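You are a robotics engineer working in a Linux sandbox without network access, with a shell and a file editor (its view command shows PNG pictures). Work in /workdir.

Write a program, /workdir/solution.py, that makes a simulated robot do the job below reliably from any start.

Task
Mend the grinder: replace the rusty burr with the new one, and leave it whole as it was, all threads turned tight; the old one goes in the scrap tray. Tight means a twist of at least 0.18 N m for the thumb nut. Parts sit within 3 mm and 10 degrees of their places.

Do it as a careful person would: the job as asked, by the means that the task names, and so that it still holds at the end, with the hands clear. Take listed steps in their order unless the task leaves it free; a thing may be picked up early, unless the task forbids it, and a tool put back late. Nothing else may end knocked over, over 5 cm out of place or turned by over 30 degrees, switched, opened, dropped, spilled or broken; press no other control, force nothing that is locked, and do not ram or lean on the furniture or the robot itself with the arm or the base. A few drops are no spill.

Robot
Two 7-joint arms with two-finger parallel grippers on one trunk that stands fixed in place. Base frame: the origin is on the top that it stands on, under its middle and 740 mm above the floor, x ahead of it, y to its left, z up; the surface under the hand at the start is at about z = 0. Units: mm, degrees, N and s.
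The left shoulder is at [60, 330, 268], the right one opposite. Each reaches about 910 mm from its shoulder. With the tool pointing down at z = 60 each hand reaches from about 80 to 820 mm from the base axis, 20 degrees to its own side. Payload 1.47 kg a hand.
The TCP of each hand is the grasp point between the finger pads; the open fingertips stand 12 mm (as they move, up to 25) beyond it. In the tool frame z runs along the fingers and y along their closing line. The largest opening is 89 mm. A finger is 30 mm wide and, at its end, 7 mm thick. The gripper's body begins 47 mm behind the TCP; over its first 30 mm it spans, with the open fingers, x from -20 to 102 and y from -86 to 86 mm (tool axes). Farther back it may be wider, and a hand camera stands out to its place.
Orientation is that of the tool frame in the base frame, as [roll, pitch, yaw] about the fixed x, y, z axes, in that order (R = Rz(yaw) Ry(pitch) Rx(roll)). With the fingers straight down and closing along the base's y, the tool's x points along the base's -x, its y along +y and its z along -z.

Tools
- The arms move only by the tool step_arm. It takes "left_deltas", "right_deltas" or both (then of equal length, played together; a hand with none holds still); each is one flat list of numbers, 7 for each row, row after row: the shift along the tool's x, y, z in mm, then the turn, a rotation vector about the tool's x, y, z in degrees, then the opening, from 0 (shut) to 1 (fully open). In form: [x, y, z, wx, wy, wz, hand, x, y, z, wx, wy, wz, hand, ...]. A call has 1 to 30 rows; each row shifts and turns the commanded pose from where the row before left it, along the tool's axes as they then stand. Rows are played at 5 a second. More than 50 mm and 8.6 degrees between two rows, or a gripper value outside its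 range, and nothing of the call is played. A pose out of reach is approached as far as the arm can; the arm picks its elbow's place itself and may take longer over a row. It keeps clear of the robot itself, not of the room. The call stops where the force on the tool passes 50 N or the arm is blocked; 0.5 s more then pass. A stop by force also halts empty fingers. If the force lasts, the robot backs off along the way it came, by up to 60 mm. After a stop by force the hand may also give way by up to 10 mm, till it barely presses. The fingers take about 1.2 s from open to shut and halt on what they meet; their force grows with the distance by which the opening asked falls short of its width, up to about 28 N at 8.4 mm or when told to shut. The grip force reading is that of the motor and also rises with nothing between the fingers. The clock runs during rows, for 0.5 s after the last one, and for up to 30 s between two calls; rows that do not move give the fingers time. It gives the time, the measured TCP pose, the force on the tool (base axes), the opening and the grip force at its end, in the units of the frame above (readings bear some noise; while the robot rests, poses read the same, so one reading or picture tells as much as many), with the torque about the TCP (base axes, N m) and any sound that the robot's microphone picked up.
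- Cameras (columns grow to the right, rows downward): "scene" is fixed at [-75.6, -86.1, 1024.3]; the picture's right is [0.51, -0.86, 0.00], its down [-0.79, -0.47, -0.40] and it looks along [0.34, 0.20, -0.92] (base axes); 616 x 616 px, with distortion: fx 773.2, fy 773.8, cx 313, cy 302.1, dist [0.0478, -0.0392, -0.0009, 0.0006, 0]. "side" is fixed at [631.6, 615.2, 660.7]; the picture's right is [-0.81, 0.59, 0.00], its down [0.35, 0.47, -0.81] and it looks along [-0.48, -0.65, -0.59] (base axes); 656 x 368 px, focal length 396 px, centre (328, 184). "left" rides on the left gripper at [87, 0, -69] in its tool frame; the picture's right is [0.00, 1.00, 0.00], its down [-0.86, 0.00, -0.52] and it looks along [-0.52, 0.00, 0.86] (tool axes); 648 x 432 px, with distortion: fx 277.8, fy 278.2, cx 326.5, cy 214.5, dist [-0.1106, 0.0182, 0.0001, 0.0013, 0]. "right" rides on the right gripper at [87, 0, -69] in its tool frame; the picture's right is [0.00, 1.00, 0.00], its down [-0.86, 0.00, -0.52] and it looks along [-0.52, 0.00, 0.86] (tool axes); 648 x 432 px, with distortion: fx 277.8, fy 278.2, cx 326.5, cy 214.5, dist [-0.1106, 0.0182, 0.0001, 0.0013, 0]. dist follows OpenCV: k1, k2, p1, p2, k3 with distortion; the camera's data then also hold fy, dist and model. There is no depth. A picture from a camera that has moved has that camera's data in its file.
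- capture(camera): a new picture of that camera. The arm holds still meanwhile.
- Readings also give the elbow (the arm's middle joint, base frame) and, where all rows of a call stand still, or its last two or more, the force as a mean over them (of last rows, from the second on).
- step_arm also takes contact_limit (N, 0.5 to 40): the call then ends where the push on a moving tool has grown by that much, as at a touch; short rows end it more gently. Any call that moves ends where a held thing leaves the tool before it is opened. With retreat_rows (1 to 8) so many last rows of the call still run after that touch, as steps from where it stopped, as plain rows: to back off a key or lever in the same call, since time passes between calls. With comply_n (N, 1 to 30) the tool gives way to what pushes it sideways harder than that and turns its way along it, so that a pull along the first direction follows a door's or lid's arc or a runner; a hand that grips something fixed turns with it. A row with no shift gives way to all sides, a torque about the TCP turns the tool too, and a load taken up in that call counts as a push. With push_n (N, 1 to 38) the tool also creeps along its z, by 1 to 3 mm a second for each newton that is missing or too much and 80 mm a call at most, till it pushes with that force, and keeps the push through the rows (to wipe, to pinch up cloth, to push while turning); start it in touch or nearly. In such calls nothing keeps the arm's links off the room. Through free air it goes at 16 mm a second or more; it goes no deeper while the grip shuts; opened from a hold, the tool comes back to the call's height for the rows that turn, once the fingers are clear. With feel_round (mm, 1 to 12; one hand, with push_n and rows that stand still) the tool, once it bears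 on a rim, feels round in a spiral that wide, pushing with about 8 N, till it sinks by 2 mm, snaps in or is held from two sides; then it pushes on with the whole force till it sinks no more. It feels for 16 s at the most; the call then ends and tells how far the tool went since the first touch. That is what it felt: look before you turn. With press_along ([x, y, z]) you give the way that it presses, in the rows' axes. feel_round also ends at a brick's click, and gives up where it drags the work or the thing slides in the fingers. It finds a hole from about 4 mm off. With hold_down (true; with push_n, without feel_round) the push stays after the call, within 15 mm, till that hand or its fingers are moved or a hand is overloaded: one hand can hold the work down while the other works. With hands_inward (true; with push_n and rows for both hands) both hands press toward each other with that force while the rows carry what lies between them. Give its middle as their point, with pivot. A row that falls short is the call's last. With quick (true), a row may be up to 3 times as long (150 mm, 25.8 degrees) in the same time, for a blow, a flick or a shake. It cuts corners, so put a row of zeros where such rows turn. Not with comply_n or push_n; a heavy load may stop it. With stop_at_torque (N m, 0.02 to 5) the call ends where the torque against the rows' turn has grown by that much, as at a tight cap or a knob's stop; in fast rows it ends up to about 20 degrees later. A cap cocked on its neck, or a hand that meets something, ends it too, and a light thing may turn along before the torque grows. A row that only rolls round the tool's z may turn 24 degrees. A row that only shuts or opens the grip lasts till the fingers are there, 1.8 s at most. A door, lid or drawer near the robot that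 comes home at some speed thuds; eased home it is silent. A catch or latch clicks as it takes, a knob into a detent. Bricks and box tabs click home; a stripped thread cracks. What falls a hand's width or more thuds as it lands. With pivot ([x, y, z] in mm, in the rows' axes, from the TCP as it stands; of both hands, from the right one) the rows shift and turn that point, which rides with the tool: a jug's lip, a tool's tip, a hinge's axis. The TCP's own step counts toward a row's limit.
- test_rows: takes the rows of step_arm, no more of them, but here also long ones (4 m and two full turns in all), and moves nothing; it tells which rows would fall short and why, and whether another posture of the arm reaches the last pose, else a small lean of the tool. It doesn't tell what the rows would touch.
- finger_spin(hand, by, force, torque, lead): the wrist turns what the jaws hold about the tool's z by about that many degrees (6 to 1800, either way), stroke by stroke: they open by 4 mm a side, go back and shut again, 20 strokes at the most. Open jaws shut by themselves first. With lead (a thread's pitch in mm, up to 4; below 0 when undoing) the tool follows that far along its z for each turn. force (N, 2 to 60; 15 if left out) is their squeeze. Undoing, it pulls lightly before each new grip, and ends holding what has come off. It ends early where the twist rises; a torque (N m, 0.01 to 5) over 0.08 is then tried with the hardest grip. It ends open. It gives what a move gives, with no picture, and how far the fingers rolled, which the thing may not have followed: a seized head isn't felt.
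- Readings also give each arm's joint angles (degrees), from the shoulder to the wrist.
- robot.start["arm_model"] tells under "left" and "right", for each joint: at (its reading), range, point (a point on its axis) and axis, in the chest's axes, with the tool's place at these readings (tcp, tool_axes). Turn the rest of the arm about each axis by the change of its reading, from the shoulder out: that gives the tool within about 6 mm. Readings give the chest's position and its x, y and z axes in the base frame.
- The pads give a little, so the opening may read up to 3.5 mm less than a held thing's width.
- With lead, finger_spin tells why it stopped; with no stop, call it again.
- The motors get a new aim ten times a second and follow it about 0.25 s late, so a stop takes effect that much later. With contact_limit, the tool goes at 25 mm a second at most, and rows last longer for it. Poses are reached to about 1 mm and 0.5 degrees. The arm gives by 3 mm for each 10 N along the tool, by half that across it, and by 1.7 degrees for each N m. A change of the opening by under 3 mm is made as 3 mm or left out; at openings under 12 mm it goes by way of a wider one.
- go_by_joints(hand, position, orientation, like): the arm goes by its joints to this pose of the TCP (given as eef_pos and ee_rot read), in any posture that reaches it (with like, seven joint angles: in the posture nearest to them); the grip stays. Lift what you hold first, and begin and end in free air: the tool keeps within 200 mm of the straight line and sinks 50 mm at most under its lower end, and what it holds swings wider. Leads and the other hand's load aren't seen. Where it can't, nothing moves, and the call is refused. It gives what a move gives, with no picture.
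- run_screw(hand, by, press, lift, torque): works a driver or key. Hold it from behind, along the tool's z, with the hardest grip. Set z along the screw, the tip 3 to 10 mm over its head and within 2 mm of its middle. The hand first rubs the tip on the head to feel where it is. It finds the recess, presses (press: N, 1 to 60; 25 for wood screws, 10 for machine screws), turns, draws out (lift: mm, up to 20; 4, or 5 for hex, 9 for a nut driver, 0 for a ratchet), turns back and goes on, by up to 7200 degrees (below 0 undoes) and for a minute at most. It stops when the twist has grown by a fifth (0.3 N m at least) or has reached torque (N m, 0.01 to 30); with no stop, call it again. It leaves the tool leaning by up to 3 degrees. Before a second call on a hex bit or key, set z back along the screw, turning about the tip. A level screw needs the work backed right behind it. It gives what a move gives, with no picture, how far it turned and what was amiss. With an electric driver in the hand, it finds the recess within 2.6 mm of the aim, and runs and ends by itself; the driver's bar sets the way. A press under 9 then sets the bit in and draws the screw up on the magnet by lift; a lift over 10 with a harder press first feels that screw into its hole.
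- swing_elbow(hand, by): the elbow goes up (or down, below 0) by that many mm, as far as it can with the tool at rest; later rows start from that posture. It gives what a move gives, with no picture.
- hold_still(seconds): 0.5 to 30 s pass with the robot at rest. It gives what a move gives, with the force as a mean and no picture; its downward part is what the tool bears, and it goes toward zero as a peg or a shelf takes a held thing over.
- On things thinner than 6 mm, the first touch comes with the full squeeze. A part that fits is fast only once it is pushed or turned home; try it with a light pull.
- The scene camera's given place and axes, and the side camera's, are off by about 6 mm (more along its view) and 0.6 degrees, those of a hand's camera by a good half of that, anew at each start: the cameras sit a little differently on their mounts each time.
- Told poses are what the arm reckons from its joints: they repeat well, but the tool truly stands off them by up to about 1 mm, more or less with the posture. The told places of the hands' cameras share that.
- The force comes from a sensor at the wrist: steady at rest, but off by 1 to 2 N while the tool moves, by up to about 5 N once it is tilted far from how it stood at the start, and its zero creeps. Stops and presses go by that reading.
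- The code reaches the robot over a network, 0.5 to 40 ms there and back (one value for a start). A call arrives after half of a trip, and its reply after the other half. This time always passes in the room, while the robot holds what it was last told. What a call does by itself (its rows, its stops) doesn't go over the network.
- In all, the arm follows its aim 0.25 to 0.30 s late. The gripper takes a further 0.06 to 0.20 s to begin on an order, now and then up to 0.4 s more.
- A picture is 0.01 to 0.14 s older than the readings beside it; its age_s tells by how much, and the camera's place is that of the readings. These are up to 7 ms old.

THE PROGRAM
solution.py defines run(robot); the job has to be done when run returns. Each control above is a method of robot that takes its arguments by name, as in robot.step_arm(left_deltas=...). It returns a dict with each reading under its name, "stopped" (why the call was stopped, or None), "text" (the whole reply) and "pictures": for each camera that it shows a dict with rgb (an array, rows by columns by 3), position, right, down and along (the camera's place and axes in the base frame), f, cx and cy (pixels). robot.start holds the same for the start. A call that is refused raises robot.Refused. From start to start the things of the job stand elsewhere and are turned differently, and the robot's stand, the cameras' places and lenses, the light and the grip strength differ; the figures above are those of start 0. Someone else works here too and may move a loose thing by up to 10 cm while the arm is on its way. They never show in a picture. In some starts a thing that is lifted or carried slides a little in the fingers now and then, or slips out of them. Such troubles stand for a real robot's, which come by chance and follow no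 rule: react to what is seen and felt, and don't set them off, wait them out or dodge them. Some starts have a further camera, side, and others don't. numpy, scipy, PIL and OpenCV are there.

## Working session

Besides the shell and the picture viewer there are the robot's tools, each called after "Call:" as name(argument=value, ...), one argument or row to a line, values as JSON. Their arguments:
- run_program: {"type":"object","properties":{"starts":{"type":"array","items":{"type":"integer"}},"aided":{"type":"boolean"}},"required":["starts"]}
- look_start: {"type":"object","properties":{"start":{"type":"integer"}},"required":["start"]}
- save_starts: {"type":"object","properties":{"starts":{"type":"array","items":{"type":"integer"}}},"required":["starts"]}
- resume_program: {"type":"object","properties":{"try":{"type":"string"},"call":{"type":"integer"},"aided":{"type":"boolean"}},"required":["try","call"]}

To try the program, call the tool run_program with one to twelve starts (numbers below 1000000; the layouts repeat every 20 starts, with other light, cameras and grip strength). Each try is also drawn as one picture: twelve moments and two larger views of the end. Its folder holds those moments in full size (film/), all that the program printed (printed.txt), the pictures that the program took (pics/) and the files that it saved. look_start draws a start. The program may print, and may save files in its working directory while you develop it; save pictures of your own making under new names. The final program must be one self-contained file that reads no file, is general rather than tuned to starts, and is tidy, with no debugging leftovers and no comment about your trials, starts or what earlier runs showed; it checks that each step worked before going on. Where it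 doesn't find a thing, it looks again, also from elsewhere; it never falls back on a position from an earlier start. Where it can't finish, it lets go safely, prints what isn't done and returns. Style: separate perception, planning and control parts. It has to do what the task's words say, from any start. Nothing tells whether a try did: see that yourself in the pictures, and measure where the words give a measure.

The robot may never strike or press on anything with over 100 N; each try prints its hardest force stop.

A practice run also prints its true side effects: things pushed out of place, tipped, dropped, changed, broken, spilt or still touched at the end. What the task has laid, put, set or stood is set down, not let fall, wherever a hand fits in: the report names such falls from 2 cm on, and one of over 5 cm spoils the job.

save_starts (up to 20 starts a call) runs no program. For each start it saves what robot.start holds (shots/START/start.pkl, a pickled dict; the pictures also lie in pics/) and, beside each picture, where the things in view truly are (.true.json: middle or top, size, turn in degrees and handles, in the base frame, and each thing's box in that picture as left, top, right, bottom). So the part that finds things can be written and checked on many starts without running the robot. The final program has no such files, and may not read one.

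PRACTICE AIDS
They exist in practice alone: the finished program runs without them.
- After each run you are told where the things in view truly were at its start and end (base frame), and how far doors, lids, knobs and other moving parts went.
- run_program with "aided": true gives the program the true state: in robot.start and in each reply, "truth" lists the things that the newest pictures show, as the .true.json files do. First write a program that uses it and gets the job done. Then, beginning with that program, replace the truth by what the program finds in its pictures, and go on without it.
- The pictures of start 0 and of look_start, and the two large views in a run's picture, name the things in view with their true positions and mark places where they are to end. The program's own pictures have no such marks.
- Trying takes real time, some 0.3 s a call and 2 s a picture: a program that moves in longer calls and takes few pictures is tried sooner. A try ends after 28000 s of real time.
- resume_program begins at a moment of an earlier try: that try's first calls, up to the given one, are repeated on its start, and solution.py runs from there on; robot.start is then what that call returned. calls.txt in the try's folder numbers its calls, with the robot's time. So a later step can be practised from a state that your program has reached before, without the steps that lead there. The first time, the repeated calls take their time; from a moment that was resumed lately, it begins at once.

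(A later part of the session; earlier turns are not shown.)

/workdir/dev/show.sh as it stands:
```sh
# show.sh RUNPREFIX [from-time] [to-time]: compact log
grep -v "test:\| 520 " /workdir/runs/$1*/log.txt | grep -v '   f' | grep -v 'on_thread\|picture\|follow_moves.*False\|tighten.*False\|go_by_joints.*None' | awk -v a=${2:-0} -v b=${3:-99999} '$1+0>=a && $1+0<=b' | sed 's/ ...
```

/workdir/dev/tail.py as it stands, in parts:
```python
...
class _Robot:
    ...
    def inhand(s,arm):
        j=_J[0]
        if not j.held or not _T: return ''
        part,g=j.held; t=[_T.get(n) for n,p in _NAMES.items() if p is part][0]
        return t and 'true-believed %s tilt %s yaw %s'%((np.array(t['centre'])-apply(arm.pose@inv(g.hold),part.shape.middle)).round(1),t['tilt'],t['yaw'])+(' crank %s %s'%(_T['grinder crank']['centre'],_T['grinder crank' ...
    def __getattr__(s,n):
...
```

```bash
cd /workdir && for s in 24 28 31 35; do echo == $s; grep -v "test:" runs/027_start$s*/log.txt | grep "crank \[.*crank\|tighten\| crank \[2\| crank \[1" | grep -v "sightings\|confirm\|plan\|pick" | tail -22 | sed 's/true-believed//; s/-0\.0 /0 /g; s/err \[[^]]*\]//' | cut -c1-220 ; done; cat runs/027_start24*/printed.txt
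```

```text
== 24
 427.5    f1  [221.6 170.1 191.8 y12 l0]  F [-0.2  0.4  0.1] Tz 0.0 w 39.1   [-1.4  0.1  0.3] tilt 0 yaw -150.0 crank [218.0, 129.0, 169.0] -93.0
 428.8    f1  [220.7 170.6 191.5 y12 l1]  F [-0.1 -0.4  0.2] Tz 0.01 w 29.3   [-0.5 -0.4  0.6] tilt 0 yaw -150.0 crank [218.0, 129.0, 169.0] -93.0
 434.5    f23 {'stop_at_torque': 0.15} [220.0 170.8 191.0 y102 l0]  F [-2.5  2.2  0. ] Tz 0.06 w 29.3   [ 0.  -0.6  0.1] tilt 0 yaw -61.0 crank [218.0, 130.0, 170.0] -93.0
 434.5 tighten -150 0.00 -> False cpu0.0
 435.4    f1  [221.1 170.2 192.1 y102 l0]  F [-0.1  0.5  0.1] Tz 0.0 w 39.1   [-1.1  0.  -1. ] tilt 0 yaw -61.0 crank [218.0, 130.0, 170.0] -93.0
 436.1    f1  [220.9 170.0 192.8 y102 l0]  F [0.  0.6 0.3] Tz 0.0 w 39.1   [-0.9  0.2 -1.7] tilt 0 yaw -61.0 crank [218.0, 130.0, 170.0] -93.0
 439.3    f12  [221.1 170.2 192.5 y12 l0]  F [ 0.3  1.1 -0.5] Tz 0.0 w 39.1   [-0.9 -0.1 -1.4] tilt 0 yaw -61.0 crank [218.0, 130.0, 170.0] -93.0
 440.0    f1  [220.4 170.0 191.6 y12 l0]  F [-0.2  0.5  0.2] Tz 0.0 w 39.1   [-0.3 -0.  -0.4] tilt 0 yaw -61.0 crank [218.0, 130.0, 170.0] -93.0
 441.2    f1  [220.5 169.9 191.7 y12 l0]  F [0.  0.7 0.1] Tz 0.03 w 29.3   [-0.4  0.1 -0.5] tilt 0 yaw -61.0 crank [218.0, 130.0, 170.0] -93.0
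 442.1    f23 {'stop_at_torque': 0.15} [221.0 169.9 191.8 y4 l0]  F [1.  2.5 0. ] Tz -0.03 w 29.3 stopped in row 3 (right hand): the torque grew by the amount asked; th  [-0.9  0.1 -0.6] tilt 0 yaw -60.0 crank [218.0, 13
 442.9    f1  [221.0 169.9 191.8 y1 l0]  F [ 0.8 -0.2  0.4] Tz 0.08 w 29.3   [-0.9  0.1 -0.6] tilt 0 yaw -62.0 crank [218.0, 130.0, 170.0] -93.0
 443.6    f1  [221.0 169.9 191.8 y-2 l0]  F [0.5 1.5 0.1] Tz 0.17 w 29.3   [-0.9  0.1 -0.6] tilt 0 yaw -65.0 crank [218.0, 130.0, 170.0] -93.0
 444.4    f1  [220.7 169.9 191.7 y-5 l0]  F [-0.2 -0.5  0.6] Tz 0.17 w 28.7   [-0.6  0.1 -0.5] tilt 0 yaw -65.0 crank [218.0, 130.0, 170.0] -93.0
 445.1    f1  [220.9 169.8 191.7 y-8 l0]  F [0.1 0.5 0.3] Tz 0.12 w 28.7   [-0.8  0.2 -0.5] tilt 0 yaw -65.0 crank [218.0, 130.0, 170.0] -93.0
 445.9    f1  [221.0 169.8 191.7 y-11 l0]  F [0.2 0.  0.4] Tz 0.05 w 28.4   [-0.9  0.2 -0.5] tilt 0 yaw -65.0 crank [218.0, 130.0, 170.0] -93.0
 446.6    f1  [220.3 169.9 191.6 y-14 l0]  F [-0.6  0.6  0. ] Tz 0.04 w 28.1   [-0.2  0.1 -0.4] tilt 0 yaw -65.0 crank [218.0, 130.0, 170.0] -93.0
 447.3    f1  [220.7 169.7 191.6 y-17 l0]  F [ 0.1 -0.2  0.2] Tz -0.05 w 27.5   [-0.6  0.3 -0.4] tilt 0 yaw -65.0 crank [218.0, 130.0, 170.0] -93.0
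 448.1    f1  [220.8 169.6 191.6 y-20 l0]  F [0.6 0.3 0. ] Tz 0.13 w 27.3   [-0.7  0.4 -0.4] tilt 0 yaw -66.0 crank [218.0, 130.0, 170.0] -93.0
 448.8    f1  [220.6 169.7 191.6 y-23 l0]  F [ 1.8 -2.   0.9] Tz 0.29 w 27.3   [-0.5  0.3 -0.4] tilt 0 yaw -68.0 crank [218.0, 130.0, 170.0] -93.0
 449.6    f1  [220.6 169.6 191.6 y-26 l0]  F [ 0.6  0.8 -0.1] Tz 0.38 w 26.7   [-0.5  0.3 -0.4] tilt 0 yaw -70.0 crank [218.0, 130.0, 170.0] -93.0
 449.6 tighten -150 0.00 -> True cpu0.0
 450.7    f1  [220.6 169.5 191.6 y-26 l0]  F [-0.3  0.5 -0.1] Tz 0.01 w 44.4   [-0.5  0.4 -0.4] tilt 0 yaw -70.0 crank [218.0, 130.0, 170.0] -93.0
== 28
 390.4    f12  [221.6 68.6 193.2 y8 l0]  F [0.2 0.6 0.2] Tz 0.0 w 39.2   [-1.3  1.4 -0.1] tilt 0 yaw 8.0 crank [219.0, 28.0, 167.0] -92.0
 391.2    f1  [219.3 69.5 192.4 y8 l0]  F [0.2 0.  0.1] Tz 0.0 w 39.2   [0.8 0.6 0.8] tilt 0 yaw 8.0 crank [219.0, 28.0, 167.0] -92.0
 391.9    f1  [220.8 69.6 191.1 y8 l0]  F [ 0.   0.3 -0.1] Tz 0.0 w 39.2   [-0.6  0.4  2. ] tilt 0 yaw 8.0 crank [219.0, 28.0, 167.0] -92.0
 392.6    f1  [219.8 68.8 192.2 y8 l0]  F [-0.2  0.5 -0.1] Tz 0.01 w 39.2   [0.4 1.2 1. ] tilt 0 yaw 8.0 crank [219.0, 28.0, 167.0] -92.0
 394.0    f1  [219.7 69.7 192.4 y8 l0]  F [-0.1  3.1 -0.2] Tz 0.02 w 26.6   [0.5 0.3 0.7] tilt 0 yaw 8.0 crank [219.0, 28.0, 167.0] -92.0
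 399.2    f23 {'stop_at_torque': 0.15} [220.1 69.7 191.9 y98 l0]  F [ 1.9  4.3 -0.1] Tz 0.04 w 26.6   [-0.2  0.5  0.2] tilt 0 yaw 98.0 crank [218.0, 29.0, 168.0] -93.0
 399.2 tighten -150 0.01 -> False cpu0.0
 400.6    f1  [220.1 69.7 191.8 y98 l0]  F [0.1 0.  0. ] Tz 0.01 w 39.2   [-0.2  0.5  0.3] tilt 0 yaw 98.0 crank [218.0, 29.0, 168.0] -93.0
 401.4    f1  [219.6 69.3 193.1 y98 l0]  F [-0.3  0.1  0. ] Tz 0.01 w 39.2   [ 0.3  0.9 -1. ] tilt 0 yaw 98.0 crank [218.0, 29.0, 168.0] -93.0
 404.3    f12  [220.0 68.9 192.9 y8 l0]  F [0.3 0.  0.1] Tz 0.01 w 39.2   [ 0.1  1.2 -0.7] tilt 0 yaw 98.0 crank [218.0, 29.0, 168.0] -93.0
 405.1    f1  [220.0 69.5 192.1 y8 l0]  F [ 0.2  0.3 -0.1] Tz 0.01 w 39.2   [0.2 0.5 0. ] tilt 0 yaw 98.0 crank [218.0, 29.0, 168.0] -93.0
 406.4    f1  [219.8 69.7 192.1 y8 l0]  F [-0.3  1.7 -0.4] Tz 0.02 w 26.6   [0.4 0.3 0. ] tilt 0 yaw 98.0 crank [218.0, 29.0, 168.0] -93.0
 412.3    f23 {'stop_at_torque': 0.15} [220.3 69.5 191.6 y98 l0]  F [ 0.6  1.9 -0.4] Tz -0.02 w 26.6   [-0.4  0.6  0.6] tilt 0 yaw -172.0 crank [218.0, 29.0, 169.0] -93.0
 412.3 tighten -150 0.01 -> False cpu0.0
 414.1    f1  [220.2 69.3 192.3 y98 l0]  F [ 0.1  0.3 -0.1] Tz 0.01 w 39.2   [-0.3  0.8 -0.1] tilt 0 yaw -172.0 crank [218.0, 29.0, 169.0] -93.0
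 414.8    f1  [220.1 69.5 193.4 y98 l0]  F [0.  0.5 0.1] Tz 0.01 w 39.2   [-0.2  0.6 -1.2] tilt 0 yaw -172.0 crank [218.0, 29.0, 169.0] -93.0
 417.8    f12  [220.4 69.5 193.3 y8 l1]  F [ 0.1  0.3 -0.3] Tz 0.01 w 39.2   [-0.2  0.4 -1.2] tilt 0 yaw -172.0 crank [218.0, 29.0, 169.0] -93.0
 419.1    f1  [220.4 69.8 193.4 y8 l1]  F [ 0.   2.1 -0.3] Tz 0.02 w 26.6   [-0.2  0.1 -1.3] tilt 0 yaw -172.0 crank [218.0, 29.0, 169.0] -93.0
 424.3    f23 {'stop_at_torque': 0.15} [220.1 70.1 192.6 y108 l0]  F [-1.  -0.3  0.4] Tz -0.16 w 26.6 stopped in row 23 (right hand): the torque grew by the amount asked; t  [-0.2 -0.  -1.4] tilt 0 yaw -72.0 crank [218.0
 425.1    f1  [220.1 70.1 192.6 y106 l0]  F [0.2 0.1 0. ] Tz 0.41 w 26.6   [-0.2  0.  -1.4] tilt 0 yaw -74.0 crank [218.0, 30.0, 170.0] -93.0
 425.1 tighten -150 0.01 -> True cpu0.0
 426.2    f1  [220.1 70.1 192.5 y105 l0]  F [-0.1 -0.1 -0.3] Tz 0.01 w 44.4   [-0.2  0.  -1.3] tilt 0 yaw -74.0 crank [218.0, 30.0, 170.0] -93.0
== 31
 520.1 tighten -150 0.02 -> False cpu0.0
 521.2    f1  [220.6 170.2 192.5 y102 l0]  F [ 0.3 -0.2  0. ] Tz 0.02 w 39.3   [-0.6 -0.2  0.6] tilt 0 yaw 102.0 crank [219.0, 128.0, 167.0] -92.0
 522.0    f1  [220.4 170.1 192.3 y102 l0]  F [ 0.1 -0.2  0. ] Tz 0.01 w 39.3   [-0.4 -0.1  0.8] tilt 0 yaw 102.0 crank [219.0, 128.0, 167.0] -92.0
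 525.0    f12  [220.1 170.2 192.4 y12 l0]  F [ 0.3 -0.2  0. ] Tz 0.02 w 39.3   [-0.1 -0.1  0.7] tilt 0 yaw 102.0 crank [219.0, 128.0, 167.0] -92.0
 525.7    f1  [220.2 170.2 192.2 y12 l0]  F [ 0.2 -0.3  0.1] Tz 0.01 w 39.3   [-0.2 -0.1  0.9] tilt 0 yaw 102.0 crank [219.0, 128.0, 167.0] -92.0
 527.1    f1  [221.3 169.9 192.1 y12 l0]  F [ 0.2  2.3 -0.1] Tz 0.01 w 26.9   [-1.3  0.1  1. ] tilt 0 yaw 102.0 crank [219.0, 128.0, 167.0] -92.0
 532.2    f23 {'stop_at_torque': 0.15} [219.8 171.2 191.4 y102 l0]  F [-1.   4.9  0.2] Tz 0.04 w 26.9   [ 0.2 -1.2  0.8] tilt 0 yaw -168.0 crank [218.0, 129.0, 168.0] -93.0
 532.2 tighten -150 0.01 -> False cpu0.0
 533.8    f1  [219.8 171.2 191.3 y102 l0]  F [-0.1 -0.1  0. ] Tz 0.01 w 39.3   [ 0.2 -1.2  0.9] tilt 0 yaw -168.0 crank [218.0, 129.0, 168.0] -93.0
 534.6    f1  [221.0 169.8 192.9 y102 l0]  F [-0.1 -0.2  0. ] Tz 0.01 w 39.3   [-1.   0.1 -0.8] tilt 0 yaw -168.0 crank [218.0, 129.0, 168.0] -93.0
 537.5    f12  [221.0 169.9 192.5 y12 l0]  F [ 0.3 -0.2  0.1] Tz 0.01 w 39.3   [-1.   0.1 -0.4] tilt 0 yaw -168.0 crank [218.0, 129.0, 168.0] -93.0
 538.9    f1  [220.9 169.8 192.6 y12 l0]  F [ 0.1 -0.7  0.6] Tz 0.01 w 27.3   [-0.9  0.2 -0.5] tilt 0 yaw -168.0 crank [218.0, 129.0, 168.0] -93.0
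 544.0    f23 {'stop_at_torque': 0.15} [219.8 170.6 192.0 y102 l0]  F [-2.5  1.   0. ] Tz 0.04 w 27.3   [ 0.2 -0.6  0.2] tilt 0 yaw -78.0 crank [218.0, 129.0, 169.0] -93.0
 544.0 tighten -150 0.01 -> False cpu0.0
 545.2    f1  [220.9 169.9 193.3 y102 l0]  F [ 0.2  0.  -0.1] Tz 0.01 w 39.3   [-0.9  0.1 -1.1] tilt 0 yaw -78.0 crank [218.0, 129.0, 169.0] -93.0
 546.0    f1  [221.0 169.7 194.0 y102 l0]  F [ 0.1 -0.2  0. ] Tz 0.0 w 39.3   [-1.   0.3 -1.8] tilt 0 yaw -78.0 crank [218.0, 129.0, 169.0] -93.0
 548.9    f12  [221.0 170.0 193.2 y12 l0]  F [-0.2 -0.3 -0.2] Tz 0.01 w 39.3   [-1.   0.  -1.1] tilt 0 yaw -78.0 crank [218.0, 129.0, 169.0] -93.0
 550.3    f1  [221.1 170.0 193.4 y12 l0]  F [ 0.1 -1.1  0.3] Tz 0.02 w 26.9   [-1.1  0.  -1.2] tilt 0 yaw -78.0 crank [218.0, 129.0, 169.0] -93.0
 555.5    f23 {'stop_at_torque': 0.15} [219.7 170.7 193.2 y111 l0]  F [-0.6  0.7  0. ] Tz -0.27 w 26.9 stopped in row 23 (right hand): the torque grew by the amount asked; t  [ 0.3 -0.7 -2. ] tilt 0 yaw 21.0 crank [218.0
 556.3    f1  [219.7 170.8 193.2 y109 l0]  F [0.1 0.  0.1] Tz 0.39 w 26.9   [ 0.3 -0.8 -2. ] tilt 0 yaw 20.0 crank [218.0, 130.0, 170.0] -93.0
 556.3 tighten -150 0.01 -> True cpu0.0
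 557.5    f1  [220.0 170.7 193.1 y109 l0]  F [ 0.  -0.2  0. ] Tz 0.01 w 44.3   [ 0.  -0.7 -1.9] tilt 0 yaw 19.0 crank [218.0, 130.0, 170.0] -93.0
== 35
 411.6    f1  [271.1 119.8 193.1 y95 l0]  F [-0.1 -0.2  0.1] Tz 0.0 w 39.1   [-1.1 -0.1  0. ] tilt 0 yaw 4.0 crank [268.0, 78.0, 168.0] -93.0
 414.6    f12  [270.8 119.4 192.6 y5 l0]  F [-0.3 -0.8  0.1] Tz 0.01 w 39.1   [-1.1  0.5  0.5] tilt 0 yaw 4.0 crank [268.0, 78.0, 168.0] -93.0
 415.9    f1  [270.7 119.9 192.7 y5 l0]  F [-0.5  2.   0. ] Tz 0.03 w 26.9   [-1.   0.   0.4] tilt 0 yaw 5.0 crank [268.0, 78.0, 168.0] -93.0
 421.1    f23 {'stop_at_torque': 0.15} [270.0 120.3 191.8 y95 l0]  F [-1.2  2.1  0.2] Tz 0.02 w 26.9   [ 0.1 -0.6  0.3] tilt 0 yaw 94.0 crank [268.0, 79.0, 169.0] -93.0
 421.1 tighten -150 0.01 -> False cpu0.0
 422.2    f1  [270.9 119.7 192.8 y95 l0]  F [-0.4 -0.3  0.1] Tz 0.01 w 39.1   [-0.8 -0.  -0.7] tilt 0 yaw 94.0 crank [268.0, 79.0, 169.0] -93.0
 423.0    f1  [270.8 120.1 193.6 y95 l0]  F [ 0.  -0.5  0.3] Tz 0.01 w 39.1   [-0.7 -0.4 -1.5] tilt 0 yaw 94.0 crank [268.0, 79.0, 169.0] -93.0
 426.0    f12  [270.3 119.5 193.5 y5 l0]  F [-0.3 -0.8  0.3] Tz 0.0 w 39.1   [-0.6  0.4 -1.4] tilt 0 yaw 94.0 crank [268.0, 79.0, 169.0] -93.0
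 427.3    f1  [270.2 119.9 193.5 y5 l0]  F [-2.5  0.8  0.4] Tz 0.02 w 26.9   [-0.5  0.  -1.4] tilt 0 yaw 95.0 crank [268.0, 79.0, 169.0] -93.0
 432.5    f23 {'stop_at_torque': 0.15} [269.8 119.9 192.6 y95 l0]  F [-1.8  2.5  0.3] Tz 0.13 w 26.9   [ 0.3 -0.3 -1.5] tilt 0 yaw -175.0 crank [268.0, 80.0, 170.0] -93.0
 432.5 tighten -150 0.00 -> False cpu0.0
 433.4    f1  [271.0 119.5 193.6 y95 l0]  F [-0.6 -0.5  0.1] Tz 0.01 w 39.1   [-0.9  0.1 -2.5] tilt 0 yaw -175.0 crank [268.0, 80.0, 170.0] -93.0
 434.2    f1  [270.9 119.5 193.5 y95 l0]  F [-0.2 -0.4  0.2] Tz 0.01 w 39.1   [-0.8  0.1 -2.4] tilt 0 yaw -175.0 crank [268.0, 80.0, 170.0] -93.0
 437.1    f12  [269.8 119.7 193.7 y5 l0]  F [-0.4 -0.4  0. ] Tz 0.01 w 39.1   [-0.1  0.2 -2.5] tilt 0 yaw -175.0 crank [268.0, 80.0, 170.0] -93.0
 437.9    f1  [271.4 118.6 192.3 y5 l0]  F [-0.3 -0.2  0. ] Tz 0.01 w 39.1   [-1.8  1.4 -1.2] tilt 0 yaw -175.0 crank [268.0, 80.0, 170.0] -93.0
 438.6    f1  [270.8 119.4 192.5 y5 l0]  F [-0.2 -0.7  0.1] Tz 0.01 w 39.1   [-1.   0.6 -1.3] tilt 0 yaw -175.0 crank [268.0, 80.0, 170.0] -93.0
 440.0    f1  [270.7 119.9 192.6 y5 l0]  F [-0.5  2.5  0.3] Tz 0.12 w 27.1   [-0.9  0.1 -1.4] tilt 0 yaw -175.0 crank [268.0, 80.0, 170.0] -93.0
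 440.9    f23 {'stop_at_torque': 0.15} [270.8 119.9 192.6 y0 l0]  F [0.1 1.7 0.2] Tz -0.17 w 26.9 stopped in row 2 (right hand): the torque grew by the amount asked; th  [-1.   0.1 -1.4] tilt 0 yaw -180.0 crank [268.0, 8
 441.6    f1  [270.8 119.9 192.6 y-2 l0]  F [ 0.2 -1.6  0.4] Tz 0.25 w 26.9   [-1.   0.1 -1.4] tilt 0 yaw 178.0 crank [268.0, 80.0, 170.0] -93.0
 442.4    f1  [270.8 119.8 192.6 y-4 l0]  F [-0.2 -0.9  0.6] Tz 0.45 w 27.1   [-1.   0.2 -1.4] tilt 0 yaw 176.0 crank [268.0, 80.0, 170.0] -93.0
 442.4 tighten -150 0.01 -> True cpu0.0
 443.5    f1  [270.9 119.8 192.5 y-5 l0]  F [-0.2 -0.2  0.3] Tz 0.01 w 44.4   [-1.1  0.2 -1.3] tilt 0 yaw 176.0 crank [268.0, 80.0, 170.0] -93.0
Done: the new burr is in, the thumb nut is tight and the rusty burr is in the scrap tray.
t 458 real 554 cpu 37 pics 21 tests 93
```

```bash
cd /workdir && for d in runs/02[3-7]*; do grep -o "crank \[[0-9., ]*\] -\?[0-9.]*$" $d/log.txt 2>/dev/null | sed -n '1p;$p' | tr '\n' ' '; echo $d; done; tail -12 runs/027_start24*/calls.txt | cut -c1-200
```

```text
runs/023_start10
runs/023_start11
runs/023_start12
runs/023_start13
runs/023_start8
runs/023_start9
runs/024_start0
runs/025_start20
runs/025_start21
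runs/026_start22
runs/026_start23
runs/026_start24
runs/026_start25
runs/026_start26
runs/026_start27
runs/026_start28
runs/026_start29
crank [220.0, 129.0, 170.0] -90.0 crank [218.0, 130.0, 170.0] -93.0 runs/027_start24
crank [220.0, 229.0, 170.0] -90.0 crank [218.0, 230.0, 170.0] -93.0 runs/027_start25
crank [220.0, 29.0, 170.0] -90.0 crank [218.0, 30.0, 170.0] -93.0 runs/027_start28
crank [270.0, 79.0, 170.0] -90.0 crank [268.0, 80.0, 170.0] -93.0 runs/027_start29
crank [270.0, 129.0, 170.0] -90.0 crank [268.0, 130.0, 170.0] -93.0 runs/027_start30
crank [220.0, 129.0, 170.0] -90.0 crank [218.0, 130.0, 170.0] -93.0 runs/027_start31
crank [270.0, 29.0, 170.0] -90.0 crank [268.0, 30.0, 170.0] -93.0 runs/027_start32
crank [220.0, 29.0, 170.0] -90.0 crank [220.0, 28.0, 168.0] -89.0 runs/027_start33
crank [270.0, 79.0, 170.0] -90.0 crank [268.0, 80.0, 170.0] -93.0 runs/027_start34
crank [270.0, 79.0, 170.0] -90.0 crank [268.0, 80.0, 170.0] -93.0 runs/027_start35
339 447.3 s step_arm
340 448.1 s step_arm
341 448.8 s step_arm
342 449.6 s step_arm
343 450.7 s step_arm
344 452.0 s step_arm
345 452.1 s test_rows
346 455.0 s step_arm
347 455.0 s capture
348 455.3 s test_rows
349 456.4 s step_arm
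350 457.6 s step_arm
```

```bash
cd /workdir && W=210 bash dev/show.sh 027_start29 | grep -v "sightings.*45 ->\|confirm \(new\|scrap\|lid\|crank\|rusty\)" | sed -n '5,140p'
```

```text
  29.9 plan thumb nut aside [271 111.5 250 y114 t180] -> Plan(aside hold[0 0 27 y-90 l0] n16)
  60.6 pick thumb nut Plan(aside hold[0 0 27 y-90 l0] n16) -> True
  60.6 stroke -> (-150 120)
 161.7 unscrew -> None
 165.3 HEARD ['heard: thud']
 165.3 carry aside RAISED Mishap('it slipped from the fingers')
 165.3 lower aside RAISED Mishap('it slipped from the fingers')
 165.3 set_down aside RAISED Mishap('it slipped from the fingers')
 167.8 free_hand -> None
 169.2 sightings thumb nut pic7 [168.8 -20.2   0. ] 250 -> ((0.16 [407.4 7.8 14.5 y71 t93]) (0.15 [208.9 -43.6 13.5 y116 t87]) (0.15 [203.7 -34.2 14.7 y121 t94]))
 173.1 sightings thumb nut pic8 [168.8 -20.2   0. ] 600 -> ((0.55 [206.8 -40 1 y0 t0]) (0.53 [204.7 -39.8 14.4 y-169 t92]) (0.51 [217.9 -42.7 14.3 y-33 t92]))
 188.1 reconcile thumb nut (pic9 pic10 pic11) ([205 -36.2 18.7 y147 t153] [205.3 -37.9 14.6 y-138 t94] [202.7 -35.7 14.2 y157 t91]) -> (0.53 [204.9 -36.6 18.4 y149 t152])
 188.1 examine thumb nut [206.8 -40 1 y0 t0] -> True
 188.1 find thumb nut -> None
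 188.1 plan crank aside [206.8 -40 102.5 y-37 t180] -> Plan(aside hold[0 0 27 y0 l0] n21)
 201.1 pick crank Plan(aside hold[0 0 27 y0 l0] n21) -> True
 205.5 carry aside -> [109.3 73.8 27 y120 t180]
 210.7 lower aside -> [109.3 73.8 27 y120 t180]
 213.9 confirm thumb nut pic13 [204.9 -36.6 18.4 y149 t152] -> [203.2 -34.7 18.3 y150 t152] 0.72 true-seen [ 1.6 -1.2  0.4] yaw -39 tilt 153
 213.9 set_down aside -> None
 213.9 plan lid aside [109.3 73.8 70.8 y120 t180] -> Plan(aside hold[0 0 46 y0 l0] n9)
 222.8 pick lid Plan(aside hold[0 0 46 y0 l0] n9) -> True
 228.7 carry aside -> [409.5 38.8 46 y90 t180]
 228.7 confirm thumb nut pic14 [204.9 -36.6 18.4 y149 t152] -> [208.6 -34.7 18.3 y149 t153] 0.64 true-seen [-3.6 -1.3  0.4] yaw -39 tilt 153
 234.1 lower aside -> [409.5 38.8 46 y90 t180]
 237.1 confirm thumb nut pic15 [204.9 -36.6 18.4 y149 t152] -> [208.3 -34.9 18.2 y150 t153] 0.71 true-seen [-3.3 -1.1  0.6] yaw -39 tilt 153
 237.1 set_down aside -> None
 237.1 plan rusty burr tray [409.5 38.8 90.3 y90 t180] -> Plan(tray hold[0 0 68.5 y0 l0] n9)
 246.9 pick rusty burr Plan(tray hold[0 0 68.5 y0 l0] n9) -> True
 254.5 carry tray -> [312.1 -70.6 72.5 y65 t180]
 254.5 confirm thumb nut pic16 [204.9 -36.6 18.4 y149 t152] -> [206.2 -37.1 18.5 y149 t153] 0.67 true-seen [-1.3  1.2  0.2] yaw -39 tilt 153
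 259.8 lower tray -> [312.1 -70.6 72.5 y65 t180]
 263.1 confirm thumb nut pic17 [204.9 -36.6 18.4 y149 t152] -> [206.7 -36.9 18.3 y148 t152] 0.59 true-seen [-1.7  1.1  0.4] yaw -39 tilt 153
 263.1 set_down tray -> None
 263.1 plan new burr seat [312.1 -70.6 117.6 y65 t180] -> Plan(seat hold[0 0 68 y90 l0] n12)
 267.7 sightings rusty burr pic18 [312.4 -69.3   4. ] 130 True -> ((0.60 [313 -66.9 4 y83 t0]) (0.22 [298.7 -81.3 4 y86 t0]) (0.10 [255.1 -138.5 0 y86 t0]))
 267.7 sightings scrap tray pic18 [312.2 -70.4  -0. ] 130 True -> ((0.30 [318.4 -77.3 0 y150 t0]) (0.21 [326.7 -68.9 0 y173 t0]) (0.18 [296 -75.7 0 y126 t0]))
 267.7 confirm thumb nut pic18 [204.9 -36.6 18.4 y149 t152] -> [208 -33.7 17.9 y151 t150] 0.63 true-seen [-3.5 -2.3  0.6] yaw -39 tilt 153
 274.1 pick new burr Plan(seat hold[0 0 68 y90 l0] n12) -> True
 276.4 carry seat -> [268.7 118.7 134 y-0 t180]
 288 insert -> None
 288 plan lid seat [268.7 118.8 255 y-0 t180] -> Plan(seat hold[0 0 46 y-90 l0] n9)
 291.1 sightings crank pic19 [107.9  74.9  -0. ] 130 True -> ((0.11 [181.8 15.9 0 y-140 t0]) (0.11 [183.4 15.4 0 y-127 t0]) (0.09 [171 24 0 y-84 t0]))
 296.5 pick lid Plan(seat hold[0 0 46 y-90 l0] n9) -> True
 299 carry seat -> [269.4 118.7 160 y-0 t180]
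 309.4 sighting_on_spindle lid pic20 -> (0.65 [270.3 118.4 113.6 y-90 t0])
 309.4 insert -> None
 309.4 plan crank seat [269.4 118.8 254.2 y-0 t180] -> Plan(seat hold[0 0 27 y0 l0] n21)
 315.8 confirm thumb nut pic21 [204.9 -36.6 18.4 y149 t152] -> [203.8 -34.8 18.3 y150 t152] 0.59 true-seen [ 1.1 -1.2  0.4] yaw -39 tilt 153
 322.2 pick crank Plan(seat hold[0 0 27 y0 l0] n21) -> True
 324.6 carry seat -> [269.5 119 177 y90 t180]
 331.7 sighting_on_spindle crank pic22 -> (0.50 [269.8 119.4 151.9 y-91 t3])
 331.7 insert -> None
 331.7 plan thumb nut seat [269.5 119 250.6 y90 t180] -> Plan(aside hold[-12.2 0 -5.6 y0 l136] n13)
 335.8 confirm thumb nut pic23 [204.9 -36.6 18.4 y149 t152] -> None 0.25 
 335.8 sightings rusty burr pic23 [312.4 -69.3   4. ] 130 True -> ((0.13 [278.4 -61.9 4 y86 t0]) (0.10 [330.2 -71.2 4 y37 t0]) (0.08 [333.5 -56.5 4 y86 t0]))
 335.8 pick thumb nut Plan(aside hold[-12.2 0 -5.6 y0 l136] n13) RAISED Mishap('it is not where it was')
 337.4 free_hand -> None
 339.3 sightings thumb nut pic24 [204.9 -36.6   0. ] 250 -> ((0.22 [402.2 66.9 14.7 y99 t94]) (0.20 [366 73 14 y97 t90]) (0.18 [202.4 -36.1 14.8 y141 t95]))
 344.1 sightings thumb nut pic25 [204.9 -36.6   0. ] 600 -> ((0.54 [204.2 -38.4 14.4 y-178 t92]) (0.50 [206.6 -39.2 1 y0 t0]) (0.48 [218.6 -41.6 14.5 y-29 t93]))
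 357.9 reconcile thumb nut (pic26 pic27 pic28) ([205.1 -35.4 19.5 y109 t155] [205 -35.5 19.3 y140 t153] [204.7 -36.6 19.6 y-164 t157]) -> (0.64 [205.2 -36.2 18.4 y128 t152])
 357.9 examine thumb nut [204.2 -38.4 14.4 y-178 t92] -> True
 357.9 find thumb nut -> None
 357.9 plan thumb nut seat [213.9 -37.1 105.6 y-88 t180] -> Plan(aside hold[-7.9 2.1 -8.5 y165 l152] n10)
 362.5 confirm thumb nut pic29 [205.2 -36.2 18.4 y128 t152] -> [205 -37.2 18.6 y131 t152] 0.80 true-seen [-0.1  1.3  0.1] yaw -39 tilt 153
 367.2 pick thumb nut Plan(aside hold[-7.9 2.1 -8.5 y165 l152] n10) -> True
 369.8 carry aside RAISED Mishap('it slipped from the fingers')
 369.8 lower aside RAISED Mishap('it slipped from the fingers')
 369.8 set_down aside RAISED Mishap('it slipped from the fingers')
 372.4 free_hand -> None
 373.8 sightings thumb nut pic30 [202.3 -35.3   0. ] 250 -> ((0.65 [204.3 -40.2 18.8 y165 t153]) (0.61 [208.7 -41 1 y-0 t0]) (0.43 [202.7 -39.5 14.3 y168 t92]))
 385.7 reconcile thumb nut (pic31 pic32 pic33) ([204.9 -40 19 y165 t151] [203.4 -37.8 13.4 y-30 t85] [205.6 -38.6 19 y119 t155]) -> (0.55 [204.5 -39.6 18.1 y177 t152])
 385.7 examine thumb nut [204.3 -40.2 18.8 y165 t153] -> True
 385.7 find thumb nut -> None
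 385.7 plan thumb nut seat [208.7 -41.2 101.7 y-147 t180] -> Plan(aside hold[-7.9 -2.1 -8.5 y-165 l152] n33)
 395.4 confirm thumb nut pic34 [204.5 -39.6 18.1 y177 t152] -> [204.5 -39.9 18.3 y177 t152] 0.87 true-seen [-0.   1.9  0.4] yaw -24 tilt 153
 399.8 pick thumb nut Plan(aside hold[-7.9 -2.1 -8.5 y-165 l152] n33) -> True
 401.3 carry aside RAISED Mishap('it slipped from the fingers')
 401.3 lower aside RAISED Mishap('it slipped from the fingers')
 401.3 set_down aside RAISED Mishap('it slipped from the fingers')
 403.9 free_hand -> None
 405.1 sightings thumb nut pic35 [201.2 -37.2   0. ] 250 -> ((0.69 [207.4 -35.4 18.9 y163 t153]) (0.69 [210.8 -37.3 1 y-0 t0]) (0.48 [207.6 -32.7 14.6 y124 t93]))
 417 reconcile thumb nut (pic36 pic37 pic38) ([208 -36.3 18.5 y146 t151] [206.7 -34.6 13.2 y-38 t86] [217 -42.6 14.4 y-36 t93]) -> (0.58 [207.7 -35.4 17.3 y145 t152])
 417 examine thumb nut [207.4 -35.4 18.9 y163 t153] -> True
 417 find thumb nut -> None
 417 plan thumb nut seat [211.5 -37.2 101.8 y-147 t180] -> Plan(aside hold[-14.4 0 -4.9 y0 l128] n13)
 422.2 confirm thumb nut pic39 [207.7 -35.4 17.3 y145 t152] -> None 0.28 
 422.2 pick thumb nut Plan(aside hold[-14.4 0 -4.9 y0 l128] n13) RAISED Mishap('it is not where it was')
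 423.6 free_hand -> None
 425.8 sightings thumb nut pic40 [207.7 -35.4   0. ] 250 -> ((0.23 [211.3 -37.2 1 y0 t0]) (0.21 [406.7 69.3 14.7 y118 t94]) (0.20 [214.1 -40.6 13.4 y136 t86]))
 430.5 sightings thumb nut pic41 [207.7 -35.4   0. ] 600 -> ((0.58 [208.7 -38.6 1 y0 t0]) (0.53 [206.1 -37.7 14.5 y-179 t93]) (0.51 [207 -40.5 13.6 y47 t87]))
 447.4 reconcile thumb nut (pic42 pic43 pic44) ([216.2 -23 13.7 y-86 t88] [205.3 -34.9 14 y154 t90] [206.5 -38.8 14.2 y71 t90]) -> (0.57 [207.6 -35.2 18.1 y146 t152])
 447.4 examine thumb nut [208.7 -38.6 1 y0 t0] -> True
 447.4 find thumb nut -> None
 447.4 plan thumb nut seat [208.7 -38.6 102.5 y-147 t180] -> Plan(aside hold[-6 0 -9.4 y180 l160] n35)
 457.6 confirm thumb nut pic45 [207.6 -35.2 18.1 y146 t152] -> [207.6 -36.2 18 y148 t152] 0.82 true-seen [0.3 1.4 0.6] yaw -17 tilt 153
 457.6 sightings scrap tray pic45 [312.2 -70.4  -0. ] 130 True -> ((0.15 [303.4 -61.9 0 y66 t0]) (0.14 [307.9 -47.3 0 y68 t0]) (0.12 [263.5 -45.5 0 y143 t0]))
 464.3 pick thumb nut Plan(aside hold[-6 0 -9.4 y180 l160] n35) -> True
 469.9 carry aside -> [429.5 21.7 25 y90 t125]
 474.6 lower aside -> [429.5 21.7 25 y90 t125]
 476.8 confirm thumb nut pic47 [429.5 29.2 16.8 y-90 t105] -> [430.4 23.6 16 y-92 t102] 0.60 true-seen [ 0.4 -0.3  0.1] yaw 91 tilt 90
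 476.8 set_down aside -> None
 476.8 plan thumb nut seat [429.5 -15.2 52.8 y90 t125] -> Plan(aside hold[-16.6 0 12.4 y180 l72] n14)
 480.9 confirm thumb nut pic48 [430.4 23.6 16 y-92 t102] -> [430.6 21.3 13 y-88 t93] 0.85 true-seen [0.6 1.9 1.6] yaw 91 tilt 90
 480.9 sightings rusty burr pic48 [312.4 -69.3   4. ] 130 True -> ((0.23 [284.3 -126.1 0 y73 t0]) (0.23 [283.9 -126.9 0 y73 t0]) (0.21 [291.6 -113.9 4 y73 t0]))
 480.9 pick thumb nut Plan(aside hold[-16.6 0 12.4 y180 l72] n14) -> False
 480.9 plan thumb nut seat [431.4 61.8 68.6 y88 t150] -> Plan(aside hold[-15.7 0 14.7 y180 l64] n1)
 482.5 confirm thumb nut pic49 [430.6 21.3 13 y-88 t93] -> [431.5 20.3 12.9 y-84 t91] 0.86 true-seen [-0.2  2.9  1.3] yaw 91 tilt 90
 482.5 sightings rusty burr pic49 [312.4 -69.3   4. ] 130 True -> ((0.29 [284.3 -127.3 0 y86 t0]) (0.27 [283.4 -128.8 0 y73 t0]) (0.25 [294.4 -107.8 4 y73 t0]))
 488.6 pick thumb nut Plan(aside hold[-15.7 0 14.7 y180 l64] n1) -> True
 490.3 carry aside RAISED Mishap('it slipped from the fingers')
 490.3 lower aside RAISED Mishap('it slipped from the fingers')
 490.3 set_down aside RAISED Mishap('it slipped from the fingers')
 492.9 free_hand -> None
 494.5 sightings thumb nut pic50 [431.  23.   0.] 250 -> ((0.74 [383 41.5 14 y-112 t91]) (0.73 [391.5 52.2 14.4 y50 t93]) (0.65 [387.7 47.1 1 y-0 t0]))
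 503.8 reconcile thumb nut (pic51 pic52 pic53) ([383.9 42.8 14.4 y-128 t91] [386.2 41.7 13.8 y64 t89] [387.1 43.4 1 y0 t0]) -> (0.75 [382.8 42.3 13.1 y-132 t91])
 503.8 examine thumb nut [383 41.5 14 y-112 t91] -> True
 503.8 find thumb nut -> None
 503.8 plan thumb nut seat [389.2 49.2 105.5 y-101 t180] -> Plan(aside hold[-16.6 0 12.4 y180 l72] n22)
 511 confirm thumb nut pic54 [382.8 42.3 13.1 y-132 t91] -> [381.8 41 12.1 y-138 t90] 0.69 true-seen [1.9 1.4 1.9] yaw -130 tilt 90
 515.2 pick thumb nut Plan(aside hold[-16.6 0 12.4 y180 l72] n22) -> True
 518.5 carry aside -> [409.5 44.3 24.8 y90 t132]
 523.3 lower aside -> [409.5 44.3 24.8 y90 t132]
 525.7 confirm thumb nut pic56 [409.5 54.7 1.5 y90 t0] -> [409.5 52 1.5 y90 t0] 0.84 true-seen [ 0.5  0.  -1.4] yaw 90 tilt 0
 525.7 set_down aside -> None
 525.7 plan thumb nut seat [409.5 10.8 58.3 y90 t132] -> Plan(seat hold[0 0 27 y180 l0] n10)
 528.5 confirm thumb nut pic57 [409.5 52 1.5 y90 t0] -> [409.8 52.4 1.5 y90 t0] 0.82 true-seen [ 0.2 -0.4 -1.4] yaw 90 tilt 0
 532.6 pick thumb nut Plan(seat hold[0 0 27 y180 l0] n10) -> True
 536.1 carry seat -> [269.4 118.7 191 y-0 t180]
 536.1 stroke -> (-150 120)
 556.6 start_thread -150 120 -> None
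 656.2 tighten -150 0.01 -> True
 660.8 check_tray -> None
 662.2 free_hand -> None
```

```bash
cd /workdir && grep -v "test:" runs/027_start29*/log.txt | awk '($1+0>=362 && $1+0<=371) || ($1+0>=395 && $1+0<=402)|| ($1+0>=457 && $1+0<=471) || ($1+0>=482 && $1+0<=491)' | grep '   f' | sed 's/true-believed//; s/-0\.0 /0 /g; s/crank.*//' | cut -c1-220; python dev/v.py 027_start29 23 39 24 29
```

```text
 362.5    f10  [206.6 -40.1 74.4 y146 l1] err [-0.8 -0.8 -0.3] F [-0.1  0.1 -0.1] Tz 0.01 w 44.5  
 363.4    f1  [206.7 -40.8 59.9 y149 l2] err [-0.4 -0.8  0. ] F [-0.2  0.  -0.2] Tz 0.01 w 44.5  
 364.1    f1  [207.5 -40.2 59.8 y149 l2] err [ 0.4 -0.2 -0.1] F [-0.2  0.  -0.2] Tz 0.01 w 44.5  
 365.8    f6 {'contact_limit': 6} [207.6 -39.0 29.3 y149 l2] err [ 0.   0.2 -0.6] F [-0.5 -0.1 -0.2] Tz 0.01 w 44.5  
 367.2    f1  [207.5 -39.3 29.6 y149 l2] err [-0.1 -0.1 -0.3] F [-0.5  0.2 -0.2] Tz 0.0 w 28.1  
 369.8    f22  [205.4 -37.4 143.9 y160 l5] err [ 31.9 -21.1  44.8] F [-0.1  0.3 -0.1] Tz 0.01 w 0.0 stopped in row 5 (right hand): the held thing left the tool; the comma  [   2.4   -3.9 -113.9] tilt 153 yaw -24.0 
 395.4    f33  [206.9 -43.8 75.0 y161 l3] err [-0.2  0.1  0.7] F [0.  0.3 0. ] Tz 0.01 w 43.9  
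 396.4    f1  [207.3 -43.1 59.5 y162 l3] err [0.5 0.2 0. ] F [-0.4  0.  -0.2] Tz 0.02 w 43.9  
 398.3    f7 {'contact_limit': 6} [208.2 -41.2 29.8 y162 l3] err [0.8 0.4 0.3] F [-0.3  0.1 -0.1] Tz 0.01 w 43.9  
 399.8    f1  [208.2 -41.0 29.9 y162 l3] err [0.8 0.6 0.4] F [-0.1  0.   0.3] Tz 0.0 w 27.2  
 401.3    f20  [205.1 -39.1 116.2 y172 l7] err [ 31.7 -23.2  16.7] F [-0.2  0.1 -0.4] Tz 0.01 w 0.0 stopped in row 4 (right hand): the held thing left the tool; the comma  [  6.2  -0.3 -86.3] tilt 153 yaw -17.0 
 457.6    f35  [202.0 -34.0 73.2 y147 l8] err [-0.6 -1.  -0.6] F [-0.4  0.3  0. ] Tz 0.01 w 44.5  
 459.1    f1  [203.8 -35.5 58.0 y148 l9] err [-0.2 -0.5 -0.8] F [-0.2  0.3 -0.3] Tz 0.01 w 44.5  
 459.9    f1  [204.7 -35.4 59.2 y149 l9] err [ 0.7 -0.4  0.4] F [ 0.   0.5 -0.5] Tz 0.0 w 44.5  
 460.6    f1  [203.0 -35.0 58.9 y149 l8] err [-1.   0.   0.1] F [-0.4  0.2 -0.3] Tz 0.01 w 44.5  
 461.3    f1  [204.6 -35.0 58.8 y148 l9] err [ 0.6  0.  -0. ] F [-0.2  0.2 -0.1] Tz 0.01 w 44.5  
 463.0    f6 {'contact_limit': 6} [208.2 -36.6 28.8 y148 l9] err [ 0.1  0.2 -0.4] F [-0.2  0.3 -0.4] Tz 0.01 w 44.5  
 464.3    f1  [208.2 -36.8 28.8 y148 l9] err [ 0.1 -0.  -0.4] F [-0.3  0.2  0.1] Tz 0.01 w 28.8  
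 469.9    f24  [431.1 20.9 96.1 y-90 l55] err [ 1.6 -0.8 -0.9] F [-0.2  0.1 -0.7] Tz 0.07 w 28.4   [-0.1 -0.9 -0.3] tilt 107 yaw 120.0 
 482.5    f1  [430.7 58.4 67.2 y-89 l30] err [ 0.9 -0.5  0.2] F [-0.2  0.4 -0.1] Tz 0.0 w 44.5  
 483.9    f1  [431.3 48.8 55.0 y-89 l28] err [ 0.7 -0.4  0.1] F [-0.3  0.4 -0.5] Tz -0.01 w 44.5  
 484.7    f1  [430.9 48.6 54.7 y-88 l27] err [ 0.3 -0.6 -0.2] F [-0.2  0.4 -0.3] Tz -0.02 w 44.5  
 485.4    f1  [430.5 49.5 54.7 y-88 l28] err [-0.1  0.3 -0.2] F [-0.2  0.3 -0.3] Tz -0.01 w 44.5  
 487.1    f6 {'contact_limit': 6} [431.3 35.1 28.4 y-88 l28] err [ 0.3 -0.2  0.1] F [-0.5  0.   0.4] Tz -0.01 w 44.5  
 488.6    f1  [431.2 35.8 29.8 y-88 l28] err [0.2 0.5 1.5] F [-0.8  0.1  2.5] Tz -0.01 w 26.8  
 490.3    f14  [430.6 33.6 104.9 y-88 l13] err [1.1 9.4 8.9] F [-0.2  0.2 -0.4] Tz 0.0 w 0.0 stopped in row 5 (right hand): the held thing left the tool; the comma  [-41.7  17.4 -74.4] tilt 90 yaw -39.0 
```

View /tmp/v.png

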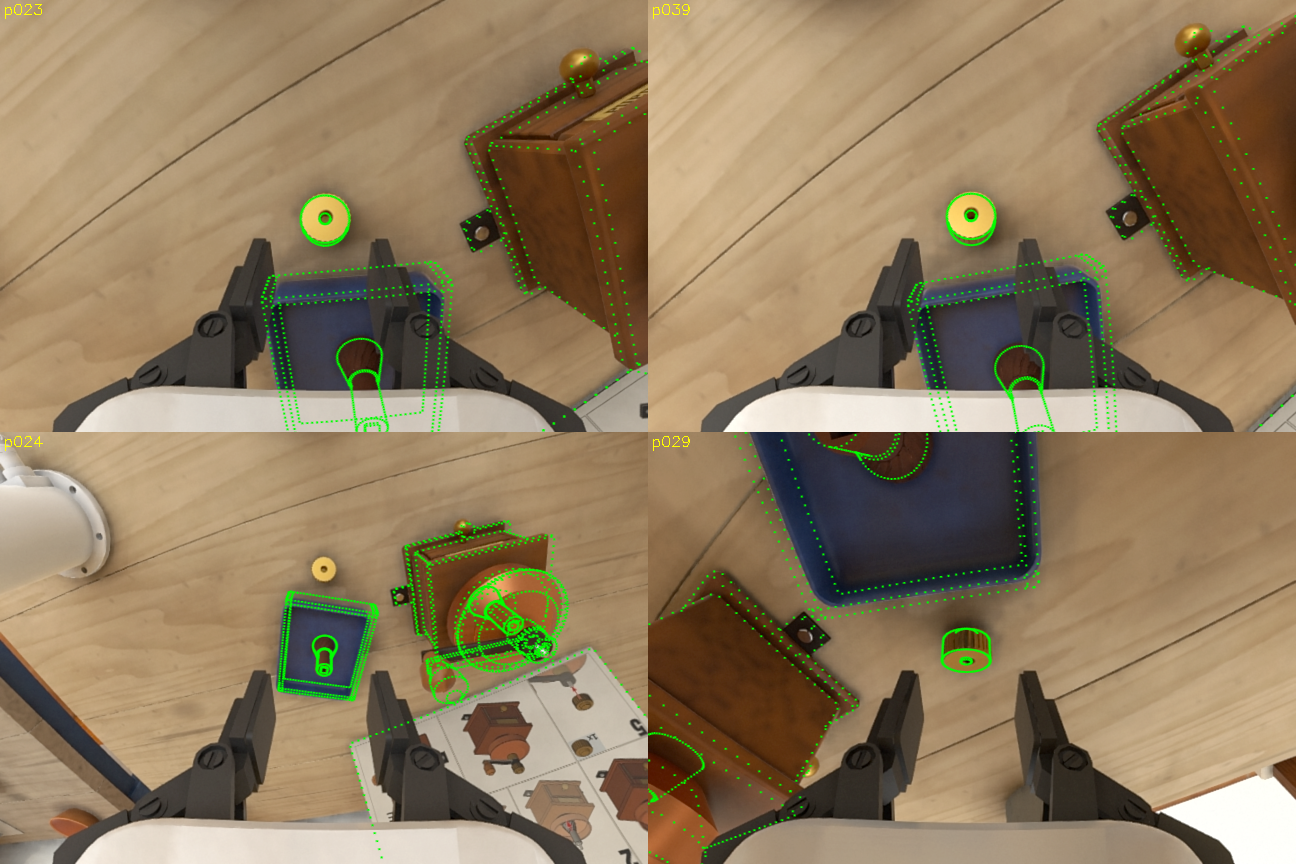

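```bash
cd /workdir && for d in runs/02[3-7]*; do echo -n "$d: "; grep -v test: $d/log.txt | awk '/ pick .*-> True/{p=$3" "$4; match($0,/l[0-9]+\]/); l=substr($0,RSTART,RLENGTH); t=$1; n++} /left the tool/{match($0,/row [0-9]+/); printf "[%s %s dt=%.0f %s] ",p,l,$1-t,substr($0,RSTART,RLENGTH)} END{print "picks",n}'; done
```

```text
runs/023_start10: picks 
runs/023_start11: picks 
runs/023_start12: picks 
runs/023_start13: picks 
runs/023_start8: picks 
runs/023_start9: picks 
runs/024_start0: picks 3
runs/025_start20: picks 8
runs/025_start21: [thumb nut l0] dt=102 row 2] [lid Plan(seat l0] dt=2 row 4] picks 9
runs/026_start22: [thumb nut l0] dt=2 row 6] picks 11
runs/026_start23: [new burr l0] dt=2 row 7] picks 10
runs/026_start24: picks 17
runs/026_start25: [thumb nut l0] dt=22 row 4] picks 9
runs/026_start26: picks 8
runs/026_start27: picks 8
runs/026_start28: picks 10
runs/026_start29: [thumb nut l0] dt=100 row 4] [new burr l8] dt=1 row 2] picks 18
runs/027_start24: picks 8
runs/027_start25: [thumb nut l0] dt=132 row 3] [rusty burr l0] dt=7 row 7] [new burr l0] dt=2 row 7] picks 12
runs/027_start28: picks 8
runs/027_start29: [thumb nut l0] dt=105 row 11] [thumb nut l152] dt=3 row 5] [thumb nut l152] dt=2 row 4] [thumb nut l64] dt=2 row 5] picks 13
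runs/027_start30: picks 8
runs/027_start31: [rusty burr l0] dt=4 row 11] picks 10
runs/027_start32: picks 8
runs/027_start33: [thumb nut l0] dt=94 row 14] picks 2
runs/027_start34: picks 8
runs/027_start35: picks 8grep: runs/023_start10/log.txt: No such file or directory
grep: runs/023_start11/log.txt: No such file or directory
grep: runs/023_start12/log.txt: No such file or directory
grep: runs/023_start13/log.txt: No such file or directory
grep: runs/023_start8/log.txt: No such file or directory
grep: runs/023_start9/log.txt: No such file or directory
```

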